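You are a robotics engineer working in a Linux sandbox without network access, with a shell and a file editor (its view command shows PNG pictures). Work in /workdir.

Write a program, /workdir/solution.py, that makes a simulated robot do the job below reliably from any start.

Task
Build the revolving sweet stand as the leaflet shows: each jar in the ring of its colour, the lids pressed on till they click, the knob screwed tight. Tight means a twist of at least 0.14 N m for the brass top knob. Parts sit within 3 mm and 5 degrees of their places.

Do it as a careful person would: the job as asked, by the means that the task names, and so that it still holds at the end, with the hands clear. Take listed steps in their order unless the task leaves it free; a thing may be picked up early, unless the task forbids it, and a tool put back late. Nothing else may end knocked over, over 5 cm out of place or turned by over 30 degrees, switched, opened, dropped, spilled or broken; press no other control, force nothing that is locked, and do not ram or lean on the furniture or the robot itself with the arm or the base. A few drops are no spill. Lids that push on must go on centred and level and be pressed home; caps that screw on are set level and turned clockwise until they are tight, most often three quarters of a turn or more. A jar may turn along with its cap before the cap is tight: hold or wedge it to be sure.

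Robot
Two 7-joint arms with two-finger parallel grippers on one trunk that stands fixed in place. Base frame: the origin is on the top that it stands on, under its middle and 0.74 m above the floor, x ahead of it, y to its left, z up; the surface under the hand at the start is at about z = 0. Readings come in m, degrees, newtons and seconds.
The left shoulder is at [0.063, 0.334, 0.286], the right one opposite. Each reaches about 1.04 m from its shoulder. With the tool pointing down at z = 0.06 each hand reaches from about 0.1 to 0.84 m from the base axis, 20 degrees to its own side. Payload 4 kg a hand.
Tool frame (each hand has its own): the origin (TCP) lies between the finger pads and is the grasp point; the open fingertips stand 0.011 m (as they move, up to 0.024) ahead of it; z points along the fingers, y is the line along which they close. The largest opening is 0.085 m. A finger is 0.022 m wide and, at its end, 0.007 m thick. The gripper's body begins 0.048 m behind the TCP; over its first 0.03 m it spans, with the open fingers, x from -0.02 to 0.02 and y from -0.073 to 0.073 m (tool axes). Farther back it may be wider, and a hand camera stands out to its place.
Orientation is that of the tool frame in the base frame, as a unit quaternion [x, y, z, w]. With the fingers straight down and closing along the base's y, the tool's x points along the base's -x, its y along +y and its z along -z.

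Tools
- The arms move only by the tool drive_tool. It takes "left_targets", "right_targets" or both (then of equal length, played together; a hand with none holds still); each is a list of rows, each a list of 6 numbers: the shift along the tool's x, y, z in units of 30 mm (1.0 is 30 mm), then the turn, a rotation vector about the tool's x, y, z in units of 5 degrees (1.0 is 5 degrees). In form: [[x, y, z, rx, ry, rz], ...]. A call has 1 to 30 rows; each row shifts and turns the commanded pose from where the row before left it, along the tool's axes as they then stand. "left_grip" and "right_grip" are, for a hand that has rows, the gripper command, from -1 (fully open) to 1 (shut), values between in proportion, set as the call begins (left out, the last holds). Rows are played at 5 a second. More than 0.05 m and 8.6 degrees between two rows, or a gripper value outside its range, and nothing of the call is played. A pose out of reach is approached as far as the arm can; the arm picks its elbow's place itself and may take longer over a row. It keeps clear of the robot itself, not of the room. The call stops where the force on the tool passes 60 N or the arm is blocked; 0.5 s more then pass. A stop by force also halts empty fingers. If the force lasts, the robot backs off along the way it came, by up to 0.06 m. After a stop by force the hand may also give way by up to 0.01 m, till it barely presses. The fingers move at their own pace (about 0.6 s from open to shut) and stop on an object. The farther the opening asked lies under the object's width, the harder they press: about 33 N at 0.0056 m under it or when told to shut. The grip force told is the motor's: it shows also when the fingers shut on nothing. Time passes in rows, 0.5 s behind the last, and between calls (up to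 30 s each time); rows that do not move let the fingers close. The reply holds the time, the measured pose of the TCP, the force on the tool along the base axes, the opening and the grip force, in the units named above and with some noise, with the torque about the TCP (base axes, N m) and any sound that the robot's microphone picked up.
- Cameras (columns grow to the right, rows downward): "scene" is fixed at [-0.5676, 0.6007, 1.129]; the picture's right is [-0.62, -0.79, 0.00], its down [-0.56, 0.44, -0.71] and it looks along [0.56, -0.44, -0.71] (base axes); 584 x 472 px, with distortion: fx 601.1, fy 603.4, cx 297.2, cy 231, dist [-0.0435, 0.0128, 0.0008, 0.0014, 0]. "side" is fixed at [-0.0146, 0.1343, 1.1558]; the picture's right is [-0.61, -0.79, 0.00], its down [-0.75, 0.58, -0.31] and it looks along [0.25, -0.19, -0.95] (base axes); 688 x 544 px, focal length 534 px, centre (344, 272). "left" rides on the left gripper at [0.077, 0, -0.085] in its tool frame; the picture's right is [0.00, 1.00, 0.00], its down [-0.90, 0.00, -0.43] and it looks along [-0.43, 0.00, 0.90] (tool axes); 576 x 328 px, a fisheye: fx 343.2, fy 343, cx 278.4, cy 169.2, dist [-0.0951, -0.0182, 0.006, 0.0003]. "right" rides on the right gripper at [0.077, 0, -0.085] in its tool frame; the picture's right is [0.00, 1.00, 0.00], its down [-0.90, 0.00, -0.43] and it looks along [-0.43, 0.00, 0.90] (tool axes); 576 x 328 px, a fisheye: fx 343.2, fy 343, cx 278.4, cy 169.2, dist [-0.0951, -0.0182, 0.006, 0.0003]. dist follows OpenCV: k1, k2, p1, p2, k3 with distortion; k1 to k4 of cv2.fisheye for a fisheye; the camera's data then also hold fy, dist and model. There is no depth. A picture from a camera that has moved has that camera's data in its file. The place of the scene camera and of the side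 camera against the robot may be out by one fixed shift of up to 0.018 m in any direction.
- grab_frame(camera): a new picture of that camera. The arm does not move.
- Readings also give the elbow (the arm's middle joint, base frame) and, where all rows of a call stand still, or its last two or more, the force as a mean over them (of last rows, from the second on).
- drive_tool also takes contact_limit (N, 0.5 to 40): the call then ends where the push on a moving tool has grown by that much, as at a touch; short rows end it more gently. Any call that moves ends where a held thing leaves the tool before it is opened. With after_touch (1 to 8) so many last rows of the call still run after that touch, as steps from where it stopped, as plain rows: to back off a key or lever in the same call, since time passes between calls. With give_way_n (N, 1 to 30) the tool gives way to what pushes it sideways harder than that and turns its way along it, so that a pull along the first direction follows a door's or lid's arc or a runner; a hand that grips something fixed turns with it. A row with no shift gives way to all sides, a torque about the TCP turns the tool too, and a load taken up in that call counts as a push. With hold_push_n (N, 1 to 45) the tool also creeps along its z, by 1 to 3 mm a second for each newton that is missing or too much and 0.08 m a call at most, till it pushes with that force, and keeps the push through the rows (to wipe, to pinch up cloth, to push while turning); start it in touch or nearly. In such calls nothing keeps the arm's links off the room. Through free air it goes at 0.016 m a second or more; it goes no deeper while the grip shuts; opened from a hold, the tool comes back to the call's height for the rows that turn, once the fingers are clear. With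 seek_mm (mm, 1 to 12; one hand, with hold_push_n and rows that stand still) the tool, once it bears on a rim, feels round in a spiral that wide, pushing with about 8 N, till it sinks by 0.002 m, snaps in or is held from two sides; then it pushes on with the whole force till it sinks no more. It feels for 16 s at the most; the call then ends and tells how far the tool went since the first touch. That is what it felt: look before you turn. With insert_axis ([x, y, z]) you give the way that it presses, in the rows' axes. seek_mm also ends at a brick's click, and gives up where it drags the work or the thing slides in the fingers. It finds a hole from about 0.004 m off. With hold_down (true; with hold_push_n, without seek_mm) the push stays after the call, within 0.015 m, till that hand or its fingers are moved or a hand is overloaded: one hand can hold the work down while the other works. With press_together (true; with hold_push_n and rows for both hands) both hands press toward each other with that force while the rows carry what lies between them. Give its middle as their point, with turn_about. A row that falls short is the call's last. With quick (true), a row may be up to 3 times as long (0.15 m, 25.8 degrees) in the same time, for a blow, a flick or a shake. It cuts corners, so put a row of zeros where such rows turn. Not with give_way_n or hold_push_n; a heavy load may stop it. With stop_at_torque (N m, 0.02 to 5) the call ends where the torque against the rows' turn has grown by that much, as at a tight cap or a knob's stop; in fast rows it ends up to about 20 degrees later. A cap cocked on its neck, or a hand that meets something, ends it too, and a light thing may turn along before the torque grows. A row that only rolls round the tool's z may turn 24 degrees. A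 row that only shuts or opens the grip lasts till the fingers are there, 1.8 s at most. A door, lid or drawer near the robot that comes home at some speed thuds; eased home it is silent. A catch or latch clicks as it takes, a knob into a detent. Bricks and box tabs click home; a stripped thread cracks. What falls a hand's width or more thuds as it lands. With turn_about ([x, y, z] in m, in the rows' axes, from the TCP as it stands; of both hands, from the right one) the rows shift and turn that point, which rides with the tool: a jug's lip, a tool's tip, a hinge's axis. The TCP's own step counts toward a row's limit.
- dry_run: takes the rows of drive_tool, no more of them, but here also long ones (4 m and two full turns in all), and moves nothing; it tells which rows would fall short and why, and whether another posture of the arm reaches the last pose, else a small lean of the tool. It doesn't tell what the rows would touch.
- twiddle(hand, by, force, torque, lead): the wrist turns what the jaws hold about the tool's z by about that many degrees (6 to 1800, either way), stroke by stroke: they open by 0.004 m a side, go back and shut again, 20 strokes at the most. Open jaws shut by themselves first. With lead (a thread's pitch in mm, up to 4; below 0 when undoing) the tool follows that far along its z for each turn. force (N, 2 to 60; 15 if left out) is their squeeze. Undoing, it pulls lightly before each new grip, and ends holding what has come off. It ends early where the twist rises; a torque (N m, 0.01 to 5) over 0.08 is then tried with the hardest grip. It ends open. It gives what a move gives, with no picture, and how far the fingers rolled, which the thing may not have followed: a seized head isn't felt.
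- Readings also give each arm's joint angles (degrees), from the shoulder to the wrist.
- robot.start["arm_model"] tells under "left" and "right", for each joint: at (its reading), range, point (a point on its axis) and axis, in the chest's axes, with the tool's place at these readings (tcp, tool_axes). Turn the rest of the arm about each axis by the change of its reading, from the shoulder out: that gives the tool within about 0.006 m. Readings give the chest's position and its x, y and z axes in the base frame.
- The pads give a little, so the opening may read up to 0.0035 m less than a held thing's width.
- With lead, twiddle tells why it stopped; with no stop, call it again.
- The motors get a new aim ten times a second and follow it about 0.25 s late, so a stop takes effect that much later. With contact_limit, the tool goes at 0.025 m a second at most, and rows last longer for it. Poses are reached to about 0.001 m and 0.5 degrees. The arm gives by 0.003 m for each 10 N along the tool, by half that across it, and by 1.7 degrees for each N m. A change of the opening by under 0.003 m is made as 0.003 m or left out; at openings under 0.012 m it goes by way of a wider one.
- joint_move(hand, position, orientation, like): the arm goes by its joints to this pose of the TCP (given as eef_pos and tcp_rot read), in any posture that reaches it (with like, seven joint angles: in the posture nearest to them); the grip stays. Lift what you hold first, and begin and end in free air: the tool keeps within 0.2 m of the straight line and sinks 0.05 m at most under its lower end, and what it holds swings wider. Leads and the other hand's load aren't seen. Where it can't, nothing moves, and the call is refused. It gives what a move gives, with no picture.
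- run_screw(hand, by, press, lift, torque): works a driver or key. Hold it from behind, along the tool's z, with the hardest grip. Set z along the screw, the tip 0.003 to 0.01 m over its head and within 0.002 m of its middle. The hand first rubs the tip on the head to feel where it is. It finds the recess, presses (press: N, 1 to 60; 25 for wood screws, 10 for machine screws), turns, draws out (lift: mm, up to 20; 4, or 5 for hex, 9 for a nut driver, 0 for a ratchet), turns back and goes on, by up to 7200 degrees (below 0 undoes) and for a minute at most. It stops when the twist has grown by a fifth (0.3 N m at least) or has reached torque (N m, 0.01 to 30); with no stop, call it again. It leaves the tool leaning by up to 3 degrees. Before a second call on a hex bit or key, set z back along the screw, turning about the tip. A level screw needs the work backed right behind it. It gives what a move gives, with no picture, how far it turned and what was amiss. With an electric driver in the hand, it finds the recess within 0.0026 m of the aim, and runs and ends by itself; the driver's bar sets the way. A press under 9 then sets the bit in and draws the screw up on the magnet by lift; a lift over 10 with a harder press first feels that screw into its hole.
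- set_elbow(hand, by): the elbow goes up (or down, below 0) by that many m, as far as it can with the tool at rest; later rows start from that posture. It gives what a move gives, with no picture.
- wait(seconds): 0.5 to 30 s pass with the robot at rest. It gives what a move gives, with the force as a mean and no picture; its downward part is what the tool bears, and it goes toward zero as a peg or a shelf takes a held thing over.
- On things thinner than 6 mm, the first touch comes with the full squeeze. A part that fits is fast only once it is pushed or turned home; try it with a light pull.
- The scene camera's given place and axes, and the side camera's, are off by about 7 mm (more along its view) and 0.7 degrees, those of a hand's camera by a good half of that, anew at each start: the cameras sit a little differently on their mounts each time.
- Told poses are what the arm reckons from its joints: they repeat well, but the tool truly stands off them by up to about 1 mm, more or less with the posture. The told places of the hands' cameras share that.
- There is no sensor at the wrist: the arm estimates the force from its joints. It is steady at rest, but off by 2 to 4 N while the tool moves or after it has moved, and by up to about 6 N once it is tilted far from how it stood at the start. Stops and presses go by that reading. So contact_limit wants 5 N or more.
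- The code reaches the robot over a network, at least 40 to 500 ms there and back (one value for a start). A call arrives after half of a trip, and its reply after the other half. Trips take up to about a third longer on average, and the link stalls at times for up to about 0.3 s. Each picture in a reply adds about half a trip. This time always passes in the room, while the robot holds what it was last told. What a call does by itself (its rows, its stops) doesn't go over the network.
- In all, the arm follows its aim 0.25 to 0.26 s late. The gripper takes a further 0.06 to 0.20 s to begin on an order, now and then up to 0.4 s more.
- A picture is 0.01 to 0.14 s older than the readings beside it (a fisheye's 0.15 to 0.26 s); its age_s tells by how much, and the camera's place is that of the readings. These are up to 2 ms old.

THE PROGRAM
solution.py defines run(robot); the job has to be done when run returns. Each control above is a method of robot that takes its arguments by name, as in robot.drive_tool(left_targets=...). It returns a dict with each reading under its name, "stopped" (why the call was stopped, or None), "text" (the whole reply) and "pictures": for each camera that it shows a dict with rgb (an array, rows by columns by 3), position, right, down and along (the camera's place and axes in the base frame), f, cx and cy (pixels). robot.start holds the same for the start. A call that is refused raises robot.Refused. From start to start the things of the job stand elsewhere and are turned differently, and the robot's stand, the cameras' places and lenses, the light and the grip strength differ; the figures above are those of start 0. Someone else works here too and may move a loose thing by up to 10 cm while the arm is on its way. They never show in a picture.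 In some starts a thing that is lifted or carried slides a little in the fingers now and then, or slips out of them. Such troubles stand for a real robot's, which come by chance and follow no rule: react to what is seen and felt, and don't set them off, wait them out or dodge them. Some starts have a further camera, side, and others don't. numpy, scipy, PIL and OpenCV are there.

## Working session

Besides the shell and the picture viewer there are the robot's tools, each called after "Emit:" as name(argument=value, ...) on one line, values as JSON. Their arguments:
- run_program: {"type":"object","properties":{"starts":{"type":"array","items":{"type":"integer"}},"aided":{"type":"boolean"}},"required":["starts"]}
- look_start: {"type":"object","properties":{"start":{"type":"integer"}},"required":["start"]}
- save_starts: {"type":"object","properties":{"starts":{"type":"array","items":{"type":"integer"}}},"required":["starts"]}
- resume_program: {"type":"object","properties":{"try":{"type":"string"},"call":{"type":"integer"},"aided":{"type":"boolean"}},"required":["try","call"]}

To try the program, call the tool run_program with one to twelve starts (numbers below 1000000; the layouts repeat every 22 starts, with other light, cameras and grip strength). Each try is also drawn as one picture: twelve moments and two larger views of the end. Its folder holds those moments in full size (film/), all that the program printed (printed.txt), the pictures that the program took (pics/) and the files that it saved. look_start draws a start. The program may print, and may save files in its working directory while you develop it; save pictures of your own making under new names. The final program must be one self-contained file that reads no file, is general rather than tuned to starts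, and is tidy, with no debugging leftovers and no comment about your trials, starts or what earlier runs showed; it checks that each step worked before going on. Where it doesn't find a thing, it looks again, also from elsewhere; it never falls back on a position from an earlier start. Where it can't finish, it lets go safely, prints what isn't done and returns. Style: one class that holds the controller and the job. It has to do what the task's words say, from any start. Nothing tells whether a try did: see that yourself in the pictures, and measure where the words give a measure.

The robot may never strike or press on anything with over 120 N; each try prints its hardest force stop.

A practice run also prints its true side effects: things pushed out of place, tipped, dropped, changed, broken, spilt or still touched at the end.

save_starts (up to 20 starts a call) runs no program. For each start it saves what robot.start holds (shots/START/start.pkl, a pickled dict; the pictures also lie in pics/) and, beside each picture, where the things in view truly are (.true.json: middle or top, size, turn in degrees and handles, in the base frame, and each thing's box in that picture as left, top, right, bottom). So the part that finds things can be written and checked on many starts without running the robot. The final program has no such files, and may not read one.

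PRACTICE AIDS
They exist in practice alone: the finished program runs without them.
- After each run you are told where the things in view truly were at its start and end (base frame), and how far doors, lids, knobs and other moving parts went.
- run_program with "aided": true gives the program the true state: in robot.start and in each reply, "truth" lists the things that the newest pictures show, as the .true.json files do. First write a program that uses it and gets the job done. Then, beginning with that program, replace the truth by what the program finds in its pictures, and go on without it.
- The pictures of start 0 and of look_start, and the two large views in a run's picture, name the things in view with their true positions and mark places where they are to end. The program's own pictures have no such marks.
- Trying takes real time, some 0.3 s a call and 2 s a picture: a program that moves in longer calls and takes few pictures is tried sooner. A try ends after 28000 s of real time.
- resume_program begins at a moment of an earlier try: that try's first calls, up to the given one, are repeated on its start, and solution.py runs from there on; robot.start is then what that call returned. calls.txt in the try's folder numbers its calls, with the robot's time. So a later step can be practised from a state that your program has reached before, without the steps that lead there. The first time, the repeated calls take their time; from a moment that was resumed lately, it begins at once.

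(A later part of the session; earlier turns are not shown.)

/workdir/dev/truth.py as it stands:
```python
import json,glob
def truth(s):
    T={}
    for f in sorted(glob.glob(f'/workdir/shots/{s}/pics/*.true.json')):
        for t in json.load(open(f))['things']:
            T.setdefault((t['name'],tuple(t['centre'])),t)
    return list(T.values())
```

```bash
cd /workdir; cat src/d_see.py
```

```text
# ---------------------------------------------------------------- pictures

def ramp(values, *stops):
    """Rises from 0 to 1 between the first two stops, and falls again between the next two."""
    return np.interp(values, stops, (0, 1, 1, 0)[:len(stops)]).astype(np.float32)


def blur(image, sigma):
    return cv2.GaussianBlur(image, (0, 0), sigma)


def project(view, points):
    """Pixels of points in a fisheye picture."""
    x, y, z = np.moveaxis(np.float32(points - view.eye) @ np.float32(view.axes), -1, 0)
    aside = np.sqrt(x * x + y * y) + 1e-9
    angle = np.arctan2(aside, z)
    scale = angle / aside * np.polyval(view.lens, np.minimum(angle, 1.2) ** 2)
    return np.stack([x * scale * view.focus[0] + view.middle[0], y * scale * view.focus[1] + view.middle[1]], -1)


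def sample(image, pixels):
    """An image's values at a table of pixels; nothing outside the picture."""
    return cv2.remap(image, np.float32(pixels), None, cv2.INTER_LINEAR)


def told_mount(picture, tcp, tool):
    """A hand camera's place and axes in its tool's frame, as they are told."""
    axes = Rotation.from_matrix(np.array([picture["right"], picture["down"], picture["along"]]).T).as_matrix()
    return tool.T @ (picture["position"] - tcp), tool.T @ axes


def make_view(hand, picture, tcp, tool, opening, machine):
    """A picture with the pose of the hand that took it, and with the robot's own body as cylinders."""
    return Record(hand=hand, rgb=np.float32(picture["rgb"]), tcp=tcp, tool=tool, opening=opening, machine=machine,
                  focus=(float(picture["f"]), float(picture["fy"])), middle=(float(picture["cx"]), float(picture["cy"])),
                  lens=np.float32([*picture["dist"][::-1], 1]))


def aim(view, mount):
    """Places a view's camera on its mount, and finds the pixels that are clear of the robot."""
    view.eye, view.axes = view.tcp + view.tool @ mount[0], view.tool @ mount[1]
    view.clear = np.ones(view.rgb.shape[:2], np.float32)
    balls, cube = hand_balls(view.opening), list(itertools.product((-1, 1), repeat=3))
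    for side, (first, last) in itertools.product((-1, 1), ((0, 8), (4, 16), (12, 20))):
        piece = balls[first:last][balls[first:last, 1] * side > 0]
        paint(view, view.tcp + (piece[:, None, :3] + 0.9 * piece[:, None, 3:] * cube).reshape(-1, 3) @ view.tool.T)
    view.clear = blank([view], view.machine)[0].clear


def table_colour(view):
    """The colour of the bare table in a view from high above it."""
    x, y = np.meshgrid(np.arange(0.08, 0.6, 0.01), np.arange(-0.38, 0.38, 0.01))
    colours = sample(view.rgb, project(view, np.dstack([x, y, 0 * x]))).reshape(-1, 3)
    colours = colours[colours.min(1) > 0]
    colours = colours[colours.min(1) >= np.percentile(colours.min(1), 45)]
    colour = np.median(colours[colours.max(1) <= max(250, np.percentile(colours.max(1), 15))], axis=0)
    return colour / colour.mean()


def edge_field(rgb):
    """Edges as the cosine and sine of twice their normal's angle, about 1 long whatever their contrast."""
    smooth = blur(np.sqrt(rgb), 0.7)
    dx, dy = (cv2.Scharr(smooth, cv2.CV_32F, i, 1 - i) / 32 for i in (1, 0))
    xx, yy, xy = (dx * dx).sum(2), (dy * dy).sum(2), (dx * dy).sum(2)
    grain = np.percentile(np.append((xx + yy)[rgb[..., 0] > 0], 0), 40)
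    return np.float32(np.dstack([xx - yy, 2 * xy]) / (2 * blur(xx + yy, 2.5) + 8 * grain + 2e-4)[..., None])


def develop(view, white):
    """Adds to a view its tints, each from 0 to 1, and its edges with their directions."""
    rgb = view.rgb / (1 + (white - 1) * (1 - ramp(view.rgb.min(2), 215, 250))[..., None])
    hue, saturation, value = cv2.split(cv2.cvtColor(blur(np.float32(rgb), 0.6), cv2.COLOR_RGB2HSV))
    hue, plain = (hue + 90) % 360 - 90, value[(saturation < 0.15) & (value > 0.5 * np.percentile(value, 90))]
    value = value / (np.median(plain) if plain.size else 200)
    red = ramp(hue, -20, -10, 6, 12) * ramp(saturation, 0.22, 0.4) * ramp(value, 0.15, 0.3)
    view.tints = {"red": red,
                  "green": ramp(hue, 85, 100, 140, 155) * ramp(saturation, 0.2, 0.35) * ramp(value, 0.1, 0.2),
                  "yellow": ramp(hue, 31, 37, 65, 80) * ramp(saturation, 0.12, 0.35) * ramp(value, 0.15, 0.3),
                  "brown": ramp(hue, -4, 4, 25, 31) * ramp(saturation, 0.1, 0.2) * ramp(-value, -0.75, -0.58) * (1 - red),
                  "wood": ramp(hue, 12, 19, 31, 36) * ramp(saturation, 0.15, 0.27) * ramp(value, 0.3, 0.45),
                  "pale": ramp(-saturation, -0.24, -0.14) * ramp(value, 0.4, 0.6)}
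    view.edges = edge_field(view.rgb)
    view.tints["edge"] = np.minimum(np.linalg.norm(view.edges, axis=2) * 1.5, 1)


def paint(view, points):
    """Marks what lies within the outline of a cloud of points as not clear."""
    if (unit(points - view.eye) @ view.axes[:, 2]).min() > 0.1:
        cv2.fillConvexPoly(view.clear, cv2.convexHull(np.int32(project(view, points).round())), 0)


def blank(views, cylinders, margin=0.003):
    """Copies of views in which these cylinders are blanked out."""
    views = [altered(view, clear=view.clear.copy()) for view in views]
    around = level(np.arange(16) * np.pi / 8)
    for x, y, radius, low, high in cylinders:
        points = np.vstack([(radius + margin) * around + (x, y, z) for z in (low, high)])
        for view in views:
            paint(view, points)
    return views


# ---------------------------------------------------------------- finding things

def top_view(views, xs, ys, tint, height):
    """A tint on a level plane, summed over the views that see each place, and the sum of their weights."""
    x, y = np.meshgrid(xs, ys)
    points, total, weights = np.dstack([x, y, np.full(x.shape, height)]), 0, 0
    for view in views:
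        pixels, rays = project(view, points), view.eye - points
        weight = sample(view.clear, pixels) * np.float32(rays[..., 2] ** 2 / (rays * rays).sum(2))
        values = edge_field(sample(view.rgb, pixels)) if tint == "rim" else sample(view.tints[tint], pixels)[..., None]
        total, weights = total + weight[..., None] * values, weights + weight
    return total, weights


def mark_shares(mark, step, total, weights):
    """For each place of a top view, the share of a mark round it that shows the tint. A rim has to run round it."""
    x, y = np.meshgrid(*[np.arange(-int(mark.radii[1] / step) - 1, int(mark.radii[1] / step) + 2)] * 2)
    radius, angle = np.hypot(x, y) - np.array(mark.radii)[:, None, None] / step, 2 * np.arctan2(y, x)
    kernel = ramp(radius[0], -0.5, 0.5) * ramp(-radius[1], -0.5, 0.5)
    kernel /= kernel.sum()
    factors = (np.cos(angle), np.sin(angle)) if mark.tint == "rim" else (1,)
    total = sum(cv2.filter2D(total[..., i], -1, kernel * factor) for i, factor in enumerate(factors))
    return (total + 0.01 + 0.05 * (mark.weight < 0)) / (cv2.filter2D(weights, -1, kernel) + 0.1)


def vacant(xs, ys, like, room):
    """The places of a top view where a room has space for a thing to stand."""
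    x, y = np.meshgrid(xs, ys)
    free = gaps(np.dstack([x, y, np.full(x.shape, like.at[2] + 0.003)]), 0, room) > 0
    radius = PARTS[like.kind].body[0][0] if like.kind in PARTS and not like.lean else 0
    return ndimage.distance_transform_edt(np.pad(free, 1))[1:-1, 1:-1] * (xs[1] - xs[0]) > max(radius - 0.005, 0)


def spot(views, like, room, bounds, step, yaws, count):
    """Copies of a thing at the vacant places within bounds that best fit its marks, with their scores."""
    marks, base = toppled_marks(like) if like.lean else marks_of(like.kind, like.colour), like.at[2]
    rim = max(np.hypot(*mark.offset) + mark.radii[1] for mark in marks)
    xs, ys = (np.arange(low - rim, high + rim, step) for low, high in (bounds[:2], bounds[2:]))
    planes, maps = {}, {}
    for mark in marks:
        if (plane := (mark.tint, mark.height)) not in planes:
            planes[plane] = top_view(views, xs, ys, mark.tint, base + mark.height)
        if plane + mark.radii not in maps:
            maps[plane + mark.radii] = mark_shares(mark, step, *planes[plane])
    best, turns = np.zeros((2, len(ys), len(xs)), np.float32)
    for yaw in yaws:
        score = 1
        for mark in marks:
            share = maps[(mark.tint, mark.height) + mark.radii]
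            shift = np.round(mark.offset @ level(yaw + np.array([0, np.pi / 2]))[:, :2] / step).astype(int)
            share = np.roll(share, -shift[::-1], (0, 1))
            score = score * (np.maximum(share if mark.weight > 0 else 1 - share, 0.02) ** abs(mark.weight))
        best, turns = np.maximum(best, score), np.where(score > best, yaw, turns)
    best = best ** (1 / sum(abs(mark.weight) for mark in marks))
    best *= np.outer((ys >= bounds[2]) & (ys <= bounds[3]), (xs >= bounds[0]) & (xs <= bounds[1])) * vacant(xs, ys, like, room)
    found = []
    for _ in range(count):
        row, column = np.unravel_index(best.argmax(), best.shape)
        found.append(altered(like, at=np.array([xs[column], ys[row], base]), yaw=float(turns[row, column]),
                             score=float(best[row, column])))
        best[np.hypot(xs - xs[column], ys[:, None] - ys[row]) < 0.035] = 0
    return found


def hidden(eye, points, cylinders):
    """Which points lie in or behind one of the cylinders."""
    rays, cylinders = (eye - points)[:, None], np.reshape(cylinders, (-1, 5))
    apart = points[:, None, :2] - cylinders[:, :2]
    shares = np.sort(np.clip((cylinders[:, 3:] - points[:, None, 2:]) / (rays[..., 2:] + 1e-9), 0, 1), axis=2)
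    nearest = -(apart * rays[..., :2]).sum(2) / ((rays[..., :2] ** 2).sum(2) + 1e-12)
    nearest = np.clip(nearest, shares[..., 0], shares[..., 1])
    inside = np.linalg.norm(apart + nearest[..., None] * rays[..., :2], axis=2) < cylinders[:, 2]
    return (inside & (shares[..., 1] > shares[..., 0])).any(1)


def flank_angles(ray, radius):
    """The two angles round an upright cylinder at which it is grazed by the sight from the end of a ray."""
    return np.arctan2(ray[1], ray[0]) + np.array([-1, 1]) * np.arccos(min(radius / np.hypot(*ray[:2]), 1))


def contour(view, profile, centre, outline):
    """Points and directions along the rims and the two flanks of an upright round body, or along its outline only."""
    rims = [(radius, angle, height) for radius, height in profile
            for angle in np.linspace(0, 2 * np.pi, int(20 + 900 * radius), endpoint=False)]
    radii, angles, heights = np.array(rims).T
    points, directions = centre + radii[:, None] * level(angles) + heights[:, None] * UP, level(angles + np.pi / 2)
    if outline:
        index = cv2.convexHull(project(view, points), returnPoints=False)[:, 0]
        points, directions = points[index], directions[index]
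    ray = view.eye - centre
    for (radius, low), (next_radius, high) in zip(profile, profile[1:]):
        if radius == next_radius and (count := int((high - low) * np.hypot(*unit(ray)[:2]) / 0.003)):
            angles = flank_angles(ray, radius)
            heights = low + (np.arange(count) + 0.5) / count * (high - low)
            points = np.vstack([points, *(centre + radius * level(angles)[:, None] + heights[:, None] * UP)])
            directions = np.vstack([directions, np.tile(UP, (2 * count, 1))])
    return points, directions


def edge_fit(view, points, directions, moved):
    """How well a view's edges run along lines, summed over the lines' points, for each moved copy of them."""
    dx, dy = unit(project(view, points + 0.001 * directions) - project(view, points)).T
    edges = sample(view.edges, project(view, moved))
    return edges[..., 0] @ (dy * dy - dx * dx) - edges[..., 1] @ (2 * dx * dy)


def climb(measure, spans, step):
    """The changes within spans at which measure is highest, found on ever finer grids, and that measure."""
    best, spans = np.zeros(len(spans)), np.array(spans, float)
    counts = np.clip(np.ceil(spans / step), 3, 12 if np.count_nonzero(spans) > 2 else 40).astype(int) * (spans > 0)
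    for _ in range(3):
        steps = [np.linspace(-span, span, 2 * count + 1) for span, count in zip(spans, counts)]
        changes = best + np.stack(np.meshgrid(*steps), -1).reshape(-1, len(spans))
        scores = np.concatenate([measure(some) for some in np.array_split(changes, 1 + len(changes) // 800)])
        best, spans, counts = changes[scores.argmax()], spans / np.maximum(counts, 1), np.minimum(counts, 3)
    return best, scores.max()


def round_bodies(thing):
    """The profiles of which a thing is made, each with its place."""
    return [(profile, thing.at + aside * level(thing.yaw + angle)) for profile, aside, angle in PROFILES[thing.kind]]


def cores(things):
    """Cylinders that lie just inside upright things."""
    return [(*at[:2], min(radius, next_radius) - 0.0007, at[2] + low + 0.0005, at[2] + high - 0.0005)
            for thing in things if not thing.lean for profile, at in round_bodies(thing)
            for (radius, low), (next_radius, high) in zip(profile, profile[1:]) if high > low + 0.001]


def straight_edges(corners, spacing):
    """Points and directions along a chain of corners."""
    lines = [line(a, b, int(np.linalg.norm(b - a) / spacing))[:-1] for a, b in zip(corners, corners[1:])]
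    return np.vstack(lines), np.vstack([0 * points + unit(points[-1] - points[0]) for points in lines])


def visible_edges(view, thing, cylinders):
    """Points and directions along the edges of a thing that a view shows, and how many points face it in all."""
    (origin, axes), model = frame_of(thing), altered(thing, at=np.zeros(3), yaw=0.0, lean=0.0)
    own = altered(view, eye=(view.eye - origin) @ axes, axes=axes.T @ view.axes)
    pieces = [contour(own, profile, at, thing.kind in ("foot", "knob", "jar")) for profile, at in round_bodies(model)]
    if thing.kind in CORNERS:
        pieces.append(straight_edges(np.array(CORNERS[thing.kind]), 0.005))
    if thing.kind == "jar" and thing.lean:
        pieces += [straight_edges([radius * level(angle) + height * UP for radius, height in JAR_NECK], 0.0006)
                   for angle in flank_angles(own.eye, JAR_NECK[-1][0])]
    points, directions = (np.vstack(arrays) for arrays in zip(*pieces))
    facing = ~hidden(own.eye, points, cores([model]))
    points, directions = origin + points @ axes.T, directions @ axes.T
    shown = facing & (sample(view.clear, project(view, points[None]))[0] > 0.99) & ~hidden(view.eye, points, cylinders)
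    return points[shown], directions[shown], facing.sum()


def settle(views, thing, cylinders, reach, turn=0.0, riders=()):
    """A copy of a thing, shifted and turned to where its edges and those of its riders fit the views best.

    Its fit tells how well they do, from 0 to about 1, and its share how much of them the best view shows.
    """
    edges, share = [], 0.0
    for view in views:
        points, directions, counts = zip(*(visible_edges(view, piece, cylinders) for piece in (thing, *riders)))
        if (count := sum(map(len, points))) >= 8:
            edges.append((view, np.vstack(points), np.vstack(directions)))
            share = max(share, count / sum(counts))
    if not edges:
        return altered(thing, fit=0.0, share=0.0)

    def measure(changes):
        total, angle = 0, changes[:, -1, None, None] / RING_CIRCLE
        for view, points, directions in edges:
            moved = points + changes[:, None] * [1, 1, 0]
            if turn:
                arms = (points - thing.at) * [1, 1, 0]
                moved += (np.cos(angle) - 1) * arms + np.sin(angle) * np.cross(UP, arms)
            total = total + edge_fit(view, points, directions, moved)
        return total

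    step = min(1.3 * np.linalg.norm(points - view.eye, axis=1).mean() / view.focus[0] for view, points, _ in edges)
    change, total = climb(measure, (reach, reach, turn * RING_CIRCLE), step)
    return altered(thing, at=thing.at + change * [1, 1, 0], yaw=thing.yaw + change[2] / RING_CIRCLE,
                   fit=total / sum(len(points) for _, points, _ in edges), share=share)


def pad_edges(view, side):
    """Points and directions along the outline of a finger's pad."""
    inner, tip = side * view.opening / 2, fingertip(view.opening) - 0.0007
    outer = inner + side * 0.0072
    corners = np.array([(0.0105, outer, tip - 0.015), (0.0105, outer, tip), (0.0105, inner, tip),
                        (-0.0105, inner, tip), (-0.0105, inner, tip - 0.02)])
    return straight_edges(view.tcp + corners @ view.tool.T, 0.0008)


def calibrate(views, mounts, told, things, reach):
    """Finds how the cameras sit on their mounts, from the pads nearby and from things that several views show."""
    rays = []  # the view, the direction in its camera's axes, the point, the thing's number and the likely error
    for view in views:
        for side in (-1, 1):
            points, directions = pad_edges(view, side)
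            shift, _ = climb(lambda shifts: edge_fit(view, points, directions, points + (shifts @ view.tool.T)[:, None]),
                             (reach, reach, 0), 0.0004)
            middle = points.mean(0)
            rays.append((view, unit(middle + view.tool @ shift - view.eye) @ view.axes, middle, -1, 0.0004))
        for number, thing in enumerate(things):
            seen = settle([view], thing, cores(other for other in things if other is not thing), reach)
            if seen.fit > 0.3 and seen.share > 0.6:
                rise = UP * (0.08 if thing.kind == "sign" else 0.01)
                rays.append((view, unit(seen.at + rise - view.eye) @ view.axes, thing.at + rise, number, 0.001))

    def mounted(guess):
        return {hand: (told[hand][0] + 0.005 * error[:3], told[hand][1] @ Rotation.from_rotvec(0.008 * error[3:]).as_matrix())
                for hand, error in zip(HANDS, guess[:12].reshape(2, 6))}

    def misses(guess):
        trial, shifts = mounted(guess), np.pad(0.01 * guess[12:].reshape(-1, 2), ((0, 1), (0, 1)))
        return np.concatenate([0.7 * guess] + [
            np.cross(trial[view.hand][1] @ ray, (point + shifts[number] - view.tcp) @ view.tool - trial[view.hand][0]) / error
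            for view, ray, point, number, error in rays])

    guess = least_squares(misses, np.zeros(12 + 2 * len(things)), loss="soft_l1", max_nfev=25).x
    mounts.update(mounted(guess))
    for thing, shift in zip(things, 0.01 * guess[12:].reshape(-1, 2)):
        thing.at = thing.at + np.append(shift, 0)
    for view in views:
        aim(view, mounts[view.hand])


def mark(tint, height, radius, weight=1, hole=-1, offset=(0, 0)):
    """A level disc or ring on a thing that shows a tint, or with a weight under 0 doesn't show it."""
    return Record(tint=tint, height=height, radii=(hole, radius), weight=weight, offset=np.array(offset))


def marks_of(kind, colour):
    """The marks by which a kind of thing is known."""
    if kind == "foot":
        return [mark("red", 0.012, 0.064, 2), mark("red", 0.012, 0.072, hole=0.055), mark("pale", 0.012, 0.1, hole=0.084)]
    if kind == "turntable":
        offsets = RING_CIRCLE * level(np.arange(4) * np.pi / 2)[:, :2]
        return ([mark(tint, 0.011, 0.028, offset=offset) for tint, offset in zip(COLOURS, offsets)]
                + [mark("pale", 0.011, 0.028)])
    if kind == "board":
        return ([mark("wood", 0.01, 0.03, offset=(along, 0)) for along in (-0.075, -0.025, 0.025, 0.075)]
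                + [mark("wood", 0.01, 0.03, -1, offset=offset) for offset in
                   ((0.135, 0), (-0.135, 0), *itertools.product((-0.06, 0.06), (-0.063, 0.063)))])
    if kind == "leaflet":
        print_on = [("red", -0.151, 0.175, 0.01, 1), ("red", -0.05, 0.174, 0.014, 1), ("pale", -0.05, 0.11, 0.018, -1),
                    ("pale", -0.1, 0.035, 0.018, -1), ("edge", 0.1, 0.038, 0.02, 1), ("pale", 0.1, 0.038, 0.02, 1),
                    ("pale", 0.15, 0.11, 0.02, 1), ("pale", -0.17, 0.035, 0.018, 1), ("edge", 0.01, 0.035, 0.018, -1)]
        return [mark(tint, height, radius, weight, offset=(0.097 - 0.577 * height, aside))
                for tint, aside, height, radius, weight in print_on]
    if kind == "sign":
        return [mark("red", 0.085, 0.025, 2, 0.008), mark("red", 0.085, 0.04, -1, 0.03), mark("edge", 0.085, 0.02, -1, 0.011),
                mark("edge", 0.085, 0.029, 1, 0.024), mark("pale", 0.085, 0.06, 0.5, 0.04)]
    if kind == "jar":
        return [mark(colour, 0.052, 0.021), mark(colour, 0.012, 0.02), mark(colour, 0.035, 0.045, -1, 0.03),
                mark("edge", 0.052, 0.021), mark("pale", 0.035, 0.06, 1, 0.04)]
    if kind == "lid":
        return [mark("rim", 0.0098, 0.0273, 2, 0.0247), mark("rim", 0.026, 0.0095, 1, 0.005), mark("pale", 0.01, 0.03, 2),
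                mark("edge", 0.01, 0.044, -1, 0.034)]
    height, radius, hole = (0.012, 0.013, -1) if kind == "knob" else (0.004, 0.015, 0.006)
    return [mark("yellow", height, radius, 2, hole), mark("yellow", height, 0.028, -2, 0.018),
            mark("brown", height, 0.05, -1, 0.03)]


def toppled_marks(thing):
    """The marks by which a toppled thing is known. Its top points along the first axis of their offsets."""
    if thing.kind == "jar":
        return ([mark(thing.colour, 0.03, 0.017, offset=(along, 0)) for along in (-0.013, 0.011)]
                + [mark("edge", 0.03, 0.021)]
                + [mark(thing.colour, 0.027, 0.01, -0.5, offset=offset) for offset in
                   ((0.042, 0), (-0.046, 0), *itertools.product((-0.018, 0.016), (-0.037, 0.037)))])
    if thing.kind == "sign" and thing.lean < np.pi:
        return ([mark("red", 0.027, 0.008, offset=(along, 0)) for along in (-0.062, -0.044, -0.026)]
                + [mark("red", 0.027, 0.009, -0.5, offset=offset) for offset in
                   ((-0.086, 0), *itertools.product((-0.062, -0.04), (-0.023, 0.023)))]
                + [mark("edge", 0.04, 0.018), mark("red", 0.05, 0.01, -0.5)])
    if thing.kind == "sign":
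        return [mark("red", 0.029, 0.025, 2), mark("red", 0.029, 0.04, -1, 0.03), mark("red", 0.07, 0.01),
                mark("edge", 0.029, 0.029, 1, 0.024), mark("pale", 0.029, 0.06, 0.5, 0.04)]
    if thing.kind == "lid":
        return [mark("edge", 0.024, 0.028, 2, 0.017), mark("pale", 0.02, 0.03, 2), mark("edge", 0.02, 0.044, -1, 0.034)]
    return marks_of(thing.kind, thing.colour)


def unseen(kind, colour=None):
    """A thing that is yet to be found. The foot is where the stand is built, so it counts as fitted."""
    return Record(kind=kind, colour=colour, at=np.array([0.3, 0.0, 0.0]), yaw=0.0, lean=0.0, fitted=kind == "foot")


def name_of(thing):
    return f"{thing.colour} {thing.kind}" if thing.colour else thing.kind


def merit(found):
    return found.score + found.fit


def likelihood(found):
    return merit(found) - (TOPPLED[found.kind].doubt if found.lean else 0)


def around(point, reach):
    return point[0] - reach, point[0] + reach, point[1] - reach, point[1] + reach


def search(views, like, others, room, bounds):
    """Things like this one, standing as high, that the views show within bounds. Other known things are blanked out."""
    middle = np.array([np.mean(bounds[:2]), np.mean(bounds[2:]), 0])
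    near = bounds[1] - bounds[0] < 0.3 and min(np.linalg.norm(view.eye - middle) for view in views) < 0.5
    lying, others = 0 < like.lean < np.pi, cores(other for other in others if other.kind != "board")
    turned = like.kind in ("turntable", "board", "leaflet") or (lying and like.kind in ("jar", "sign"))
    places = spot(blank(views, others, 0.004), like, room, bounds, 0.002 if near else 0.004,
                  np.arange(0, 2 * np.pi, 3 * DEG) if turned else (0.0,), 3 if near else 6)
    ways = {"jar": 2, "knob": 12, "lid": 12}.get(like.kind, 1) if lying else 1  # turns that the marks don't tell apart
    return [settle(views, altered(place, yaw=place.yaw + way * 2 * np.pi / ways), others,
                   *((0.008, 15 * DEG) if lying else (0.006, 4 * DEG * turned)))
            for place in places if place.score > max(0.4, lying * places[0].score - 0.1) for way in range(ways)]
```

```bash
cd /workdir; tail -n 45 /tmp/fk/11:103* | cut -c1-210; cat dev/fake.py
```

```text
"""A kinematic stand-in robot with truth-based sight, to shake out coding errors and gaps in the planner.
usage: fake.py layout[m][:seed] ...   (m = mirrored; seed = jitter + troubles)"""
import sys,os,pickle,copy,time;sys.path.insert(0,'/workdir');sys.path.insert(0,'/workdir/dev')
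import importlib.util
spec=importlib.util.spec_from_file_location('solution',os.environ.get('SOL','/tmp/sol_dev.py'));S=importlib.util.module_from_spec(spec);sys.modules['solution']=S;spec.loader.exec_module(S)
from solution import *
from truth import truth
real_settle=S.settle
def world(n,mirror):
    T=[]
    for t in truth(n):
        k=t['name'].split()[-1];at=np.r_[t['centre'][:2],t['foot_top_z'][0]]
        if k=='board' or any(u.kind==k and np.linalg.norm(u.at-at)<.01 for u in T): continue
        T.append(Record(lean=0.,kind=k,name=t['name'],colour=t['name'].split()[0] if k=='jar' else None,at=at,yaw=t['yaw']*DEG+(np.pi/4 if k=='turntable' else -np.pi/2 if k=='leaflet' else 0),on=k=='foot'))
        if k=='washer': T.append(Record(lean=0.,kind='board',name='board',colour=None,at=(at+.076*level(T[-1].yaw+np.pi/2))*[1,1,0],yaw=T[-1].yaw+np.pi/2,on=False));at[2]=PEG_SEAT
        if k in('knob','sign') and at[2]>.003: at[2]=BOARD_TOP
    if mirror:
        for t in T: t.at=t.at*[1,-1,1];t.yaw=-t.yaw
    return T
class Fake:
    class Refused(Exception):pass
    def __init__(s,n,mirror,seed):
        s.start=pickle.load(open(f'/workdir/shots/{n}/start.pkl','rb'));s.T=world(n,mirror);s.st=dict(s.start);s.rng=np.random.default_rng(seed);s.seed=seed
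        s.arms={h:make_arm(s.start['arm_model'][h],np.array(s.start['chest position'])) for h in HANDS};s.q={h:np.array(s.st[h+'_joint angles'])*DEG for h in HANDS};s.hold={h:None for h in HANDS}
        s.worst=(1,'');s.turns=0;s.bad=[];s.calls=0;s.nj=0
        lf=s.get('leaflet');f=level(np.round(lf.yaw/(np.pi/2))*np.pi/2);s.wall=np.append(f,.11-lf.at@f)[None]
        s.moves=sorted(s.rng.integers(10,70,2)) if seed else []
        assert len(s.T)==15,[t.name for t in s.T]
    def get(s,k): return [t for t in s.T if t.kind==k][0]
    def room(s,T): return Record(cylinders=np.array(TRUNK+[c for t in T for c in cylinders_of(t)]),solids=[s.wall]+[faces_of(t) for t in T if t.kind in CORNERS])
    def rep(s,dt,stopped=None,**k):
        s.st['clock']+=dt;s.calls=getattr(s,'calls',0)+1
        for h in HANDS:
            _,_,t,a=forward(s.arms[h],s.q[h]);s.st.update({h+'_eef_pos':t.round(4).tolist(),h+'_tcp_rot':Rotation.from_matrix(a).as_quat().tolist(),h+'_joint angles':(s.q[h]/DEG).tolist()})
        s.st['truth']=[dict(name=t.name,centre=t.at,size=[0,0,0],yaw=t.yaw/DEG-45,tilt=0) for t in s.T]
        return dict(s.st,text='',pictures={},stopped=stopped,**k)
    def check(s,h,q,what):
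        _,_,t,a=forward(s.arms[h],q);o=HANDS[h=='left'];u=s.hold[h] and s.hold[h][0]
        near=min((v for v in s.T if v.kind in PARTS and v.kind!='foot'),key=lambda v:np.linalg.norm(v.at+UP*part_of(v).hold-t[np.argmin(t[:,2])])) if what=='drive' else None
        rm=s.room([v for v in s.T if v is not u and v is not near]);rm.cylinders=np.vstack([rm.cylinders,arm_cylinders(s.arms[o],s.q[o])])
        g=min(hand_gap(hand_balls(s.st[h+'_opening']),t,a,rm).min(),arm_gap(s.arms[h],q,rm).min(),joint_room(s.arms[h],q).min())
        if g<s.worst[0]: s.worst=(round(float(g),4),what,s.calls+1)
    def joint_move(s,hand,position,orientation,like):
        assert not s.hold[hand]
        q=np.array(like)*DEG;dt=.9+abs(q-s.q[hand]).max()/DEG/20;s.check(hand,line(s.q[hand],q,25),'joint');s.q[hand]=q;s.nj+=1
        if s.nj in s.moves:
            for _ in range(200):
                u=s.rng.choice([t for t in s.T if not t.on and t.kind in PARTS and t.at[2]==0]);at=u.at+level(s.rng.uniform(0,7))*s.rng.uniform(.03,.1)
                rm=s.room([t for t in s.T if t is not u]);rm.cylinders=np.vstack([rm.cylinders]+[(*a.shoulder[:2],.06,0,.3) for a in s.arms.values()])
                if gaps(at[None]+.005*UP,radius_of(u),rm)[0]>.015 and abs(at[1])<.65 and at[0]>0: u.at=at;s.bad.append(f'moved {u.name}@{s.calls}');break
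        return s.rep(dt)
    def twiddle(s,hand,by,force,torque,lead):
        u=s.get('knob');s.turns+=by/360;s.st[hand+'_opening']=.036;s.hold[hand]=None;u.at=at_height(u.at,max(.17,.1775-s.turns*.00125));u.on=s.turns>6
        return s.rep(32*by/360,'the twist at the wrist rose to the torque asked for' if s.turns>6 else None)
    def grab_frame(s,camera): s.calls+=1;return dict(stopped=None,text='',pictures={camera:s.start['pictures'][camera]})
    def support(s,u,at):
        """height of the underside at which u bears, and the opening's middle"""
        F,Tt=s.get('foot'),s.get('turntable');d=np.linalg.norm((at-F.at)[:2])
        if u.kind in('washer','turntable','sign','knob') and d<.014:
            seat={'washer':.036}.get(u.kind,PARTS[u.kind].seat)
            return (seat if d<.0015 or at[2]<.18 else SPINDLE_TOP),F.at,seat
        if Tt.on and u.kind in('jar','lid'):
            for i,c in enumerate(COLOURS):
                r=F.at+RING_CIRCLE*level(Tt.yaw+i*np.pi/2);d=np.linalg.norm((at-r)[:2])
                if d<.03: seat=PARTS[u.kind].seat;return seat+(0 if d<.002 else .011 if u.kind=='jar' else .006),r,seat
        b=s.get('board');z=0.
        if (faces_of(b)[:4]@np.append(at,1)).max()<0: z=BOARD_TOP
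        if u.kind=='washer' and np.linalg.norm((at-b.at+.076*level(b.yaw))[:2])<.003: z=PEG_SEAT
        return z,at,z
    def drop(s,h):
        u=s.hold[h][0];s.hold[h]=None;z,mid,seat=s.support(u,u.at);fall=u.at[2]-z;u.at=at_height(mid,z)
        u.on=z>.025 and z==seat and u.kind not in('lid','knob') or getattr(u,'snapped',False)
        if u.on and u.kind=='washer': u.at[2]=.03
        if fall>.012: s.bad.append(f'fell {u.name} {fall:.3f}@{s.calls}')
        if u.lean: u.lean=0. if u.lean<55*DEG else min(TOPPLED[u.kind].leans,key=lambda l:abs(l*DEG-u.lean))*DEG;s.bad.append(f'lean{u.lean/DEG:.0f}')
    def topple(s,u):
        for _ in range(300):
            v=altered(u,at=at_height(u.at+level(s.rng.uniform(0,7))*s.rng.uniform(0,.1),0.),yaw=s.rng.uniform(-3,3),lean=s.rng.choice(TOPPLED[u.kind].leans)*DEG if u.kind in TOPPLED else 0.)
            rm=s.room([t for t in s.T if t is not u]);c=np.array(cylinders_of(v))
            if gaps(np.c_[c[:,:2],c[:,0]*0+.005],c[:,2],rm).min()>0: vars(u).update(vars(v));s.bad.append(f'toppled {u.name} {u.lean/DEG:.0f}');return
    def drive_tool(s,**k):
        h='left' if 'left_targets' in k else 'right';_,_,t,a=forward(s.arms[h],s.q[h]);P=[];A=[];stopped=None;extra={}
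        rows=np.array(k[h+'_targets']);assert len(rows)<=30 and np.linalg.norm(rows[:,:3],axis=1).max()<5/3 and np.linalg.norm(rows[:,3:],axis=1).max()<1.72
        if h+'_grip' in k:
            o=.085*(1-k[h+'_grip'])/2
            if s.hold[h]: s.drop(h)
            if o<.005:
                for u in s.T:
                    if u.kind in PARTS and u.kind!='foot' and np.linalg.norm(u.at+UP*part_of(u).hold-t)<.028:
                        u.at=u.at+a[:,1]*((t-u.at)@a[:,1]);o=part_of(u).width-.001;u.on=False;s.slip=s.seed and s.rng.uniform()<(.08 if s.seed<100 else .35*(not u.lean))
                        s.hold[h]=(u,a.T@(u.at+(u.lean>0)*part_of(u).hold*UP-t),a.copy(),u.yaw,a.T@frame_of(u)[1][:,2] if u.lean else None)
            s.st[h+'_opening']=o
        u=s.hold[h] and s.hold[h][0]
        if 'hold_push_n' in k and u:
            z,mid,seat=s.support(u,u.at);d=at_height(mid,max(seat,u.at[2]-.08))-u.at
            if 'seek_mm' in k:
                if np.linalg.norm(d[:2])>.005: d=0*d
                stopped='it sank and bears again, or is held from two sides' if d[2]<-.002 and d[2]>-.079 else 'no luck'
            else:
                d=UP*(z-u.at[2])
                if u.kind=='lid' and z==seat and k['hold_push_n']>20: extra['heard']='snap';u.snapped=True
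            P,A=[t+d],[a];u.at=u.at+d
        else:
            for r in rows:
                t1=t+a@r[:3]*.03;a=a@Rotation.from_rotvec(r[3:]*5*DEG).as_matrix()
                if u:
                    at=t1+a@s.hold[h][1]
                    if u.lean: ax=a@s.hold[h][4];u.lean=max(np.arccos(np.clip(ax[2],-1,1)),1e-6);at=at-rest_height(u.kind,u.lean)*UP
                    z=s.support(u,at_height(at,u.at[2]))[0]
                    if at[2]<z-1e-4 and u.at[2]>=z-.003:
                        t1=t1+UP*(z-at[2]);at[2]=z;stopped='contact' if 'contact_limit' in k else 'force'
                        if stopped=='force': s.bad.append(f'force {u.name}@{s.calls}')
                    if s.slip and at[2]>u.at[2]+.004 and u.at[2]<.03: s.drop(h);s.rng.uniform()<.7 and s.topple(u);u=None;s.st[h+'_opening']=0.;stopped='left the tool';s.bad.append(f'slip@{s.calls}')
                    else: u.at=at;u.yaw=np.arctan2(ax[1],ax[0]) if u.lean else s.hold[h][3]+Rotation.from_matrix(a@s.hold[h][2].T).as_rotvec()[2]
                P+=[(t+t1)/2,t1];A+=[a]*2;t=t1
                if stopped: break
        route=follow(s.arms[h],s.q[h][None],np.array(P)[None],np.array(A)[None])[0][0];s.check(h,route,'drive');s.q[h]=route[-1]
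        return s.rep(.6+.1*len(P),stopped,**extra)
W=[None]
def settle(views,thing,cylinders,reach,turn=0.,riders=()):
    f=W[0];share=0
    for v in views:
        p,_,c=zip(*(visible_edges(v,x,cylinders) for x in(thing,*riders)));share=max(share,sum(map(len,p))/sum(c))
    u=min((u for u in f.T if u.kind==thing.kind and(u.kind!='jar' or u.colour==thing.colour)),key=lambda u:np.linalg.norm(u.at-thing.at))
    if share>.1 and u.lean==thing.lean and np.abs(u.at-thing.at)[:2].max()<reach+.001 and abs(u.at[2]-thing.at[2])<.007 and(not turn or u.lean>3 or abs(wrap(u.yaw-thing.yaw))<turn+.02):
        return altered(thing,at=at_height(u.at+f.rng.normal(size=3)*.0006,thing.at[2]),yaw=u.yaw if turn else thing.yaw,fit=.7,share=share)
    return altered(thing,fit=.1,share=share)
def search(views,like,others,room,bounds):
    out=[]
    for u in W[0].T:
        if u.kind==like.kind and u.lean==like.lean and(u.kind!='jar' or u.colour==like.colour) and abs(u.at[2]-like.at[2])<.005 and bounds[0]<u.at[0]<bounds[1] and bounds[2]<u.at[1]<bounds[3]:
            if gaps(at_height(u.at,like.at[2]+.003)+max((PARTS[u.kind].body[0][0] if u.kind in PARTS and not u.lean else 0)-.005,0)*level(np.arange(32)*np.pi/16),0,room).min()>0:
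                p=settle(views,altered(like,at=at_height(u.at,like.at[2]),yaw=u.yaw,score=.8),cores(o for o in others if o.kind!='board'),.006,.01)
                if p.share>.3: out.append(p)
    return out
S.settle=settle;S._search=search;S.calibrate=lambda*a:None;S.develop=lambda*a:None;S.table_colour=lambda v:0
if __name__=='__main__':
    for a in sys.argv[1:]:
        n,seed=(a.split(':')+[0])[:2];d=f'/tmp/fk/{a}';os.makedirs(d,exist_ok=True);os.chdir(d)
        f=W[0]=Fake(int(n.strip('m')),'m' in n,int(seed));t0=time.process_time();print(a,end=' ')
        S.pickle=Record(dump=lambda*a:None);S.run(f);tr=open('trace.txt').read()
        print('   clock %.0f cpu %.0f'%(f.st['clock'],time.process_time()-t0),'worst',f.worst,'asides',tr.count('=set_aside'),'hunts',tr.count('=hunt'),'takes',tr.count('=take'),'looks',tr.count('look_at'),[t.name for t in f.T if t.kind in PARTS and not t.on],f.bad,flush=True)tail: error reading '/tmp/fk/11:103': Is a directory
```

```bash
cd /workdir; tail -n 42 /tmp/fk/11:103/trace.txt | cut -c1-200; echo; tail -n 30 /tmp/fk/14:104/trace.txt | cut -c1-200
```

```text
 195    572        transit right [ 12.  10.   0. 122.  -5.  38.  22.] -> True  (0.2s)
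 196    572        look_at [ 0.397 -0.244  0.02 ] 0.2700 -> [1]  (0.2s)
 197    575        transit right [ 34.  15.  -0. 119.  13.  48.  76.] -> True  (0.2s)
 198    575        look_at [ 0.397 -0.244  0.02 ] 0.2700 [1] -> [1]  (0.2s)
 198    575          search yellow jar 0.0 0 [ 0.398 -0.243] s0.80 f0.70 sh1.00
 198    575          search yellow jar 0.0 90
 198    575        locate [2] <yellow jar [ 0.398 -0.243  0.   ] err [0.5 0.4 0. ]> [ 0.317  0.477 -0.324 -0.164] -> True  (0.0s)
 198    575      =hunt <yellow jar [ 0.398 -0.243  0.   ] err [0.5 0.4 0. ]> -> None  (0.7s)
 198    575    =set_aside [24]<left t32 h105 r-45 c1.4 to [ 0.4  -0.24  0.  ] <yellow jar [ 0.398 -0.243  0.   ] err [0.5 0.4 0. ]> op 0.065> -> None  (1.4s)
 198    575    plans <yellow jar [ 0.398 -0.243  0.   ] err [0.5 0.4 0. ]> [[ 0.398 -0.243  0.   ]] [[0.315 0.071 0.039]] [  0  15 -15  30 -30  45 -45 -58] [0.14  0.215] 1.6000 -> [24]<right t15 h240 
 198    575    take [24]<right t15 h240 r45 c0.6 to [0.315 0.071 0.039] <yellow jar [ 0.398 -0.243  0.   ] err [0.5 0.4 0. ]> op 0.065>
 199    578      transit right [22. 20. -2. 99. 10. 74. 32.] -> True  (0.1s)
 202    581        search lid 0.0 0
 202    581      locate [1] <lid [ 0.334 -0.333  0.   ] err [-35.4 -19.9   0. ]> [ 0.214  0.454 -0.453 -0.213] -> False  (0.0s)
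 202    581        search yellow jar 0.0 0 [ 0.398 -0.244] s0.80 f0.70 sh1.00
 202    581      locate [1] <yellow jar [ 0.398 -0.244  0.   ] err [ 0.3 -0.7  0. ]> [ 0.278  0.518 -0.363 -0.123] -> True  (0.0s)
 202    581      confirm <> <yellow jar [ 0.398 -0.244  0.   ] err [ 0.3 -0.7  0. ]> -> True  (0.0s)
 202    581      adjusted <right t15 h240 r45 c0.6 to [0.315 0.071 0.039] <yellow jar [ 0.398 -0.244  0.   ] err [ 0.3 -0.7  0. ]> op 0.075> -> <right t15 h240 r45 c0.5 to [0.315 0.071 0.039] <yellow 
 206    586      . drive_tool [] left the tool None
 206    586      put_back <right t15 h240 r45 c0.5 to [0.315 0.071 0.039] <yellow jar [ 0.399 -0.244  0.012] err [83.7 52.6 11.9]> op 0.0>
 208    589        hunt <yellow jar [ 0.399 -0.244  0.   ] err [83.7 52.6  0. ]>
 209    591          transit right [ 13.   6.  -0. 102.  -8.  65.  50.] -> True  (0.1s)
 210    591          look_at [ 0.399 -0.244  0.01 ] 0.4000 [] -> [1]  (0.2s)
 210    591            search yellow jar 0.0 0
 210    591            search yellow jar 0.0 90 [ 0.315 -0.296] s0.80 f0.70 sh0.88
 210    591          locate [1] <yellow jar [ 0.315 -0.296  0.   ] LEAN 90 y-115 err [-0.9  0.9  0. ]> [ 0.179  0.619 -0.464 -0.024] -> True  (0.0s)
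 211    593          transit right [ -1.   1.  -0. 133. -13.  42.  70.] -> True  (0.1s)
 212    593          look_at [ 0.315 -0.296  0.02 ] 0.2700 -> [1]  (0.2s)
 213    596          transit right [ 32.  31.   0. 103.  12.  69.  21.] -> True  (0.1s)
 214    596          look_at [ 0.315 -0.296  0.02 ] 0.2700 [1] -> [1]  (0.2s)
 214    596            search yellow jar 0.0 0
 214    596            search yellow jar 0.0 90 [ 0.315 -0.297] s0.80 f0.70 sh1.00
 214    596          locate [2] <yellow jar [ 0.315 -0.297  0.   ] LEAN 90 y-115 err [-0.3 -0.1  0. ]> [ 0.235  0.395 -0.376 -0.216] -> True  (0.0s)
 214    596        =hunt <yellow jar [ 0.315 -0.297  0.   ] LEAN 90 y-115 err [-0.3 -0.1  0. ]> -> None  (0.6s)
 214    596      =put_back <right t15 h240 r45 c0.5 to [0.315 0.071 0.039] <yellow jar [ 0.315 -0.297  0.   ] LEAN 90 y-115 err [-0.3 -0.1  0. ]> op 0.065> -> None  (0.6s)
 214    596    =take [24]<right t15 h240 r45 c0.6 to [0.315 0.071 0.039] <yellow jar [ 0.315 -0.297  0.   ] LEAN 90 y-115 err [-0.3 -0.1  0. ]> op 0.065> -> None  (0.8s)
 214    596    plans <yellow jar [ 0.315 -0.297  0.   ] LEAN 90 y-115 err [-0.3 -0.1  0. ]> [[ 0.315 -0.297  0.   ]] [[ 0.38  0.2   0.  ] [ 0.14  0.    0.  ] [ 0.4  -0.24  0.  ] [-58 -50 -45  32  40  
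 214    596    plans <yellow jar [ 0.315 -0.297  0.   ] LEAN 90 y-115 err [-0.3 -0.1  0. ]> [[ 0.315 -0.297  0.   ]] [[ 0.38  0.24  0.  ] [ 0.14  0.    0.  ] [ 0.14 -0.1   0.  ] [  0  15 -15  30 -30  
 214    596    make_room [0.315 0.071 0.039] 0.2000 <yellow jar [ 0.315 -0.297  0.   ] LEAN 90 y-115 err [-0.3 -0.1  0. ]>
 214    596    =make_room [0.315 0.071 0.039] 0.2000 <yellow jar [ 0.315 -0.297  0.   ] LEAN 90 y-115 err [-0.3 -0.1  0. ]> -> False  (0.0s)
 215    599  transit right [  0. -10.   0.  65.   0. 100.   0.] -> True  (0.1s)
 215    599  real 16.021846294403076 cpu 16.341081586

 486   1110          locate [1] <lid [ 0.119 -0.1    0.   ] err [-0.5 -0.   0. ]> [-0.001  0.239 -0.22   0.02 ] -> True  (0.0s)
 486   1110          confirm <> <lid [ 0.119 -0.1    0.   ] err [-0.5 -0.   0. ]> -> True  (0.0s)
 486   1110          adjusted <left t0 h105 r30 c0.1 to [ 0.3 -0.2  0. ] <lid [ 0.119 -0.1    0.   ] err [-0.5 -0.   0. ]> op 0.039> -> <left t0 h105 r15 c0.0 to [ 0.3 -0.2  0. ] <lid [ 0.119 -0.1    
 490   1115          . drive_tool [] left the tool None
 490   1115          put_back <left t0 h105 r15 c0.0 to [ 0.3 -0.2  0. ] <lid [ 0.119 -0.1    0.011] err [-44.  -31.6  11.1]> op 0.0>
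 492   1118            hunt <lid [ 0.119 -0.1    0.   ] err [-44.  -31.6   0. ]>
 493   1119              transit left [82. 17. -0. 89. -2. 64.  9.] -> True  (0.2s)
 494   1119              look_at [ 0.119 -0.1    0.01 ] 0.4000 [] -> [1]  (0.2s)
 494   1119                search lid 0.0 0
 494   1119                search lid 0.0 138 [ 0.164 -0.068] s0.80 f0.70 sh0.91
 494   1119              locate [1] <lid [ 0.164 -0.068  0.   ] LEAN 138 y-118 err [ 0.6 -0.2  0. ]> [-0.101  0.339 -0.32   0.12 ] -> True  (0.0s)
 495   1121              transit left [ 74.  18.  -0. 112.  -4.  41.  19.] -> True  (0.1s)
 496   1121              look_at [ 0.164 -0.068  0.02 ] 0.2700 -> [1]  (0.2s)
 497   1126              transit left [  0. -10.   0.  65.   0. 100.   0.] -> True  (0.1s)
 499   1131              transit right [ 57.  20.  -0. 111.  -5.  58. -24.] -> True  (0.2s)
 500   1131              look_at [ 0.164 -0.068  0.02 ] 0.2700 [1] -> [1]  (0.4s)
 500   1131                search lid 0.0 0
 500   1131                search lid 0.0 138 [ 0.162 -0.069] s0.80 f0.70 sh1.00
 500   1131              locate [2] <lid [ 0.162 -0.069  0.   ] LEAN 138 y-118 err [-0.8 -0.5  0. ]> [ 0.084  0.244 -0.148  0.012] -> True  (0.0s)
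 500   1131            =hunt <lid [ 0.162 -0.069  0.   ] LEAN 138 y-118 err [-0.8 -0.5  0. ]> -> None  (0.8s)
 500   1131          =put_back <left t0 h105 r15 c0.0 to [ 0.3 -0.2  0. ] <lid [ 0.162 -0.069  0.   ] LEAN 138 y-118 err [-0.8 -0.5  0. ]> op 0.029> -> None  (0.8s)
 500   1131        =take [48]<left t0 h105 r30 c0.1 to [ 0.3 -0.2  0. ] <lid [ 0.162 -0.069  0.   ] LEAN 138 y-118 err [-0.8 -0.5  0. ]> op 0.029> -> None  (1.2s)
 500   1131      =set_aside [48]<left t0 h105 r30 c0.1 to [ 0.3 -0.2  0. ] <lid [ 0.162 -0.069  0.   ] LEAN 138 y-118 err [-0.8 -0.5  0. ]> op 0.029> -> None  (1.2s)
 500   1131    =make_room [ 0.241 -0.026  0.039] 0.2000 <brown jar [ 0.149 -0.374  0.   ] LEAN 90 y-97 err [0.1 0.5 0. ]> -> True  (2.1s)
 500   1131    plans <brown jar [ 0.149 -0.374  0.   ] LEAN 90 y-97 err [0.1 0.5 0. ]> [[ 0.149 -0.374  0.   ]] [[ 0.38  0.18  0.  ] [ 0.38  0.28  0.  ] [ 0.3  -0.2   0.  ] [-58 -50 -45  32  40  45] [
 500   1131    plans <brown jar [ 0.149 -0.374  0.   ] LEAN 90 y-97 err [0.1 0.5 0. ]> [[ 0.149 -0.374  0.   ]] [[ 0.38  0.22  0.  ] [ 0.32  0.3   0.  ] [ 0.28 -0.22  0.  ] [  0  15 -15  30 -30  45 -4
 500   1131    make_room [ 0.149 -0.374  0.   ] 0.2000 <brown jar [ 0.149 -0.374  0.   ] LEAN 90 y-97 err [0.1 0.5 0. ]>
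 500   1131    =make_room [ 0.149 -0.374  0.   ] 0.2000 <brown jar [ 0.149 -0.374  0.   ] LEAN 90 y-97 err [0.1 0.5 0. ]> -> False  (0.0s)
 502   1136  transit right [  0. -10.   0.  65.   0. 100.   0.] -> True  (0.2s)
 502   1136  real 47.5085813999176 cpu 47.786867616
```

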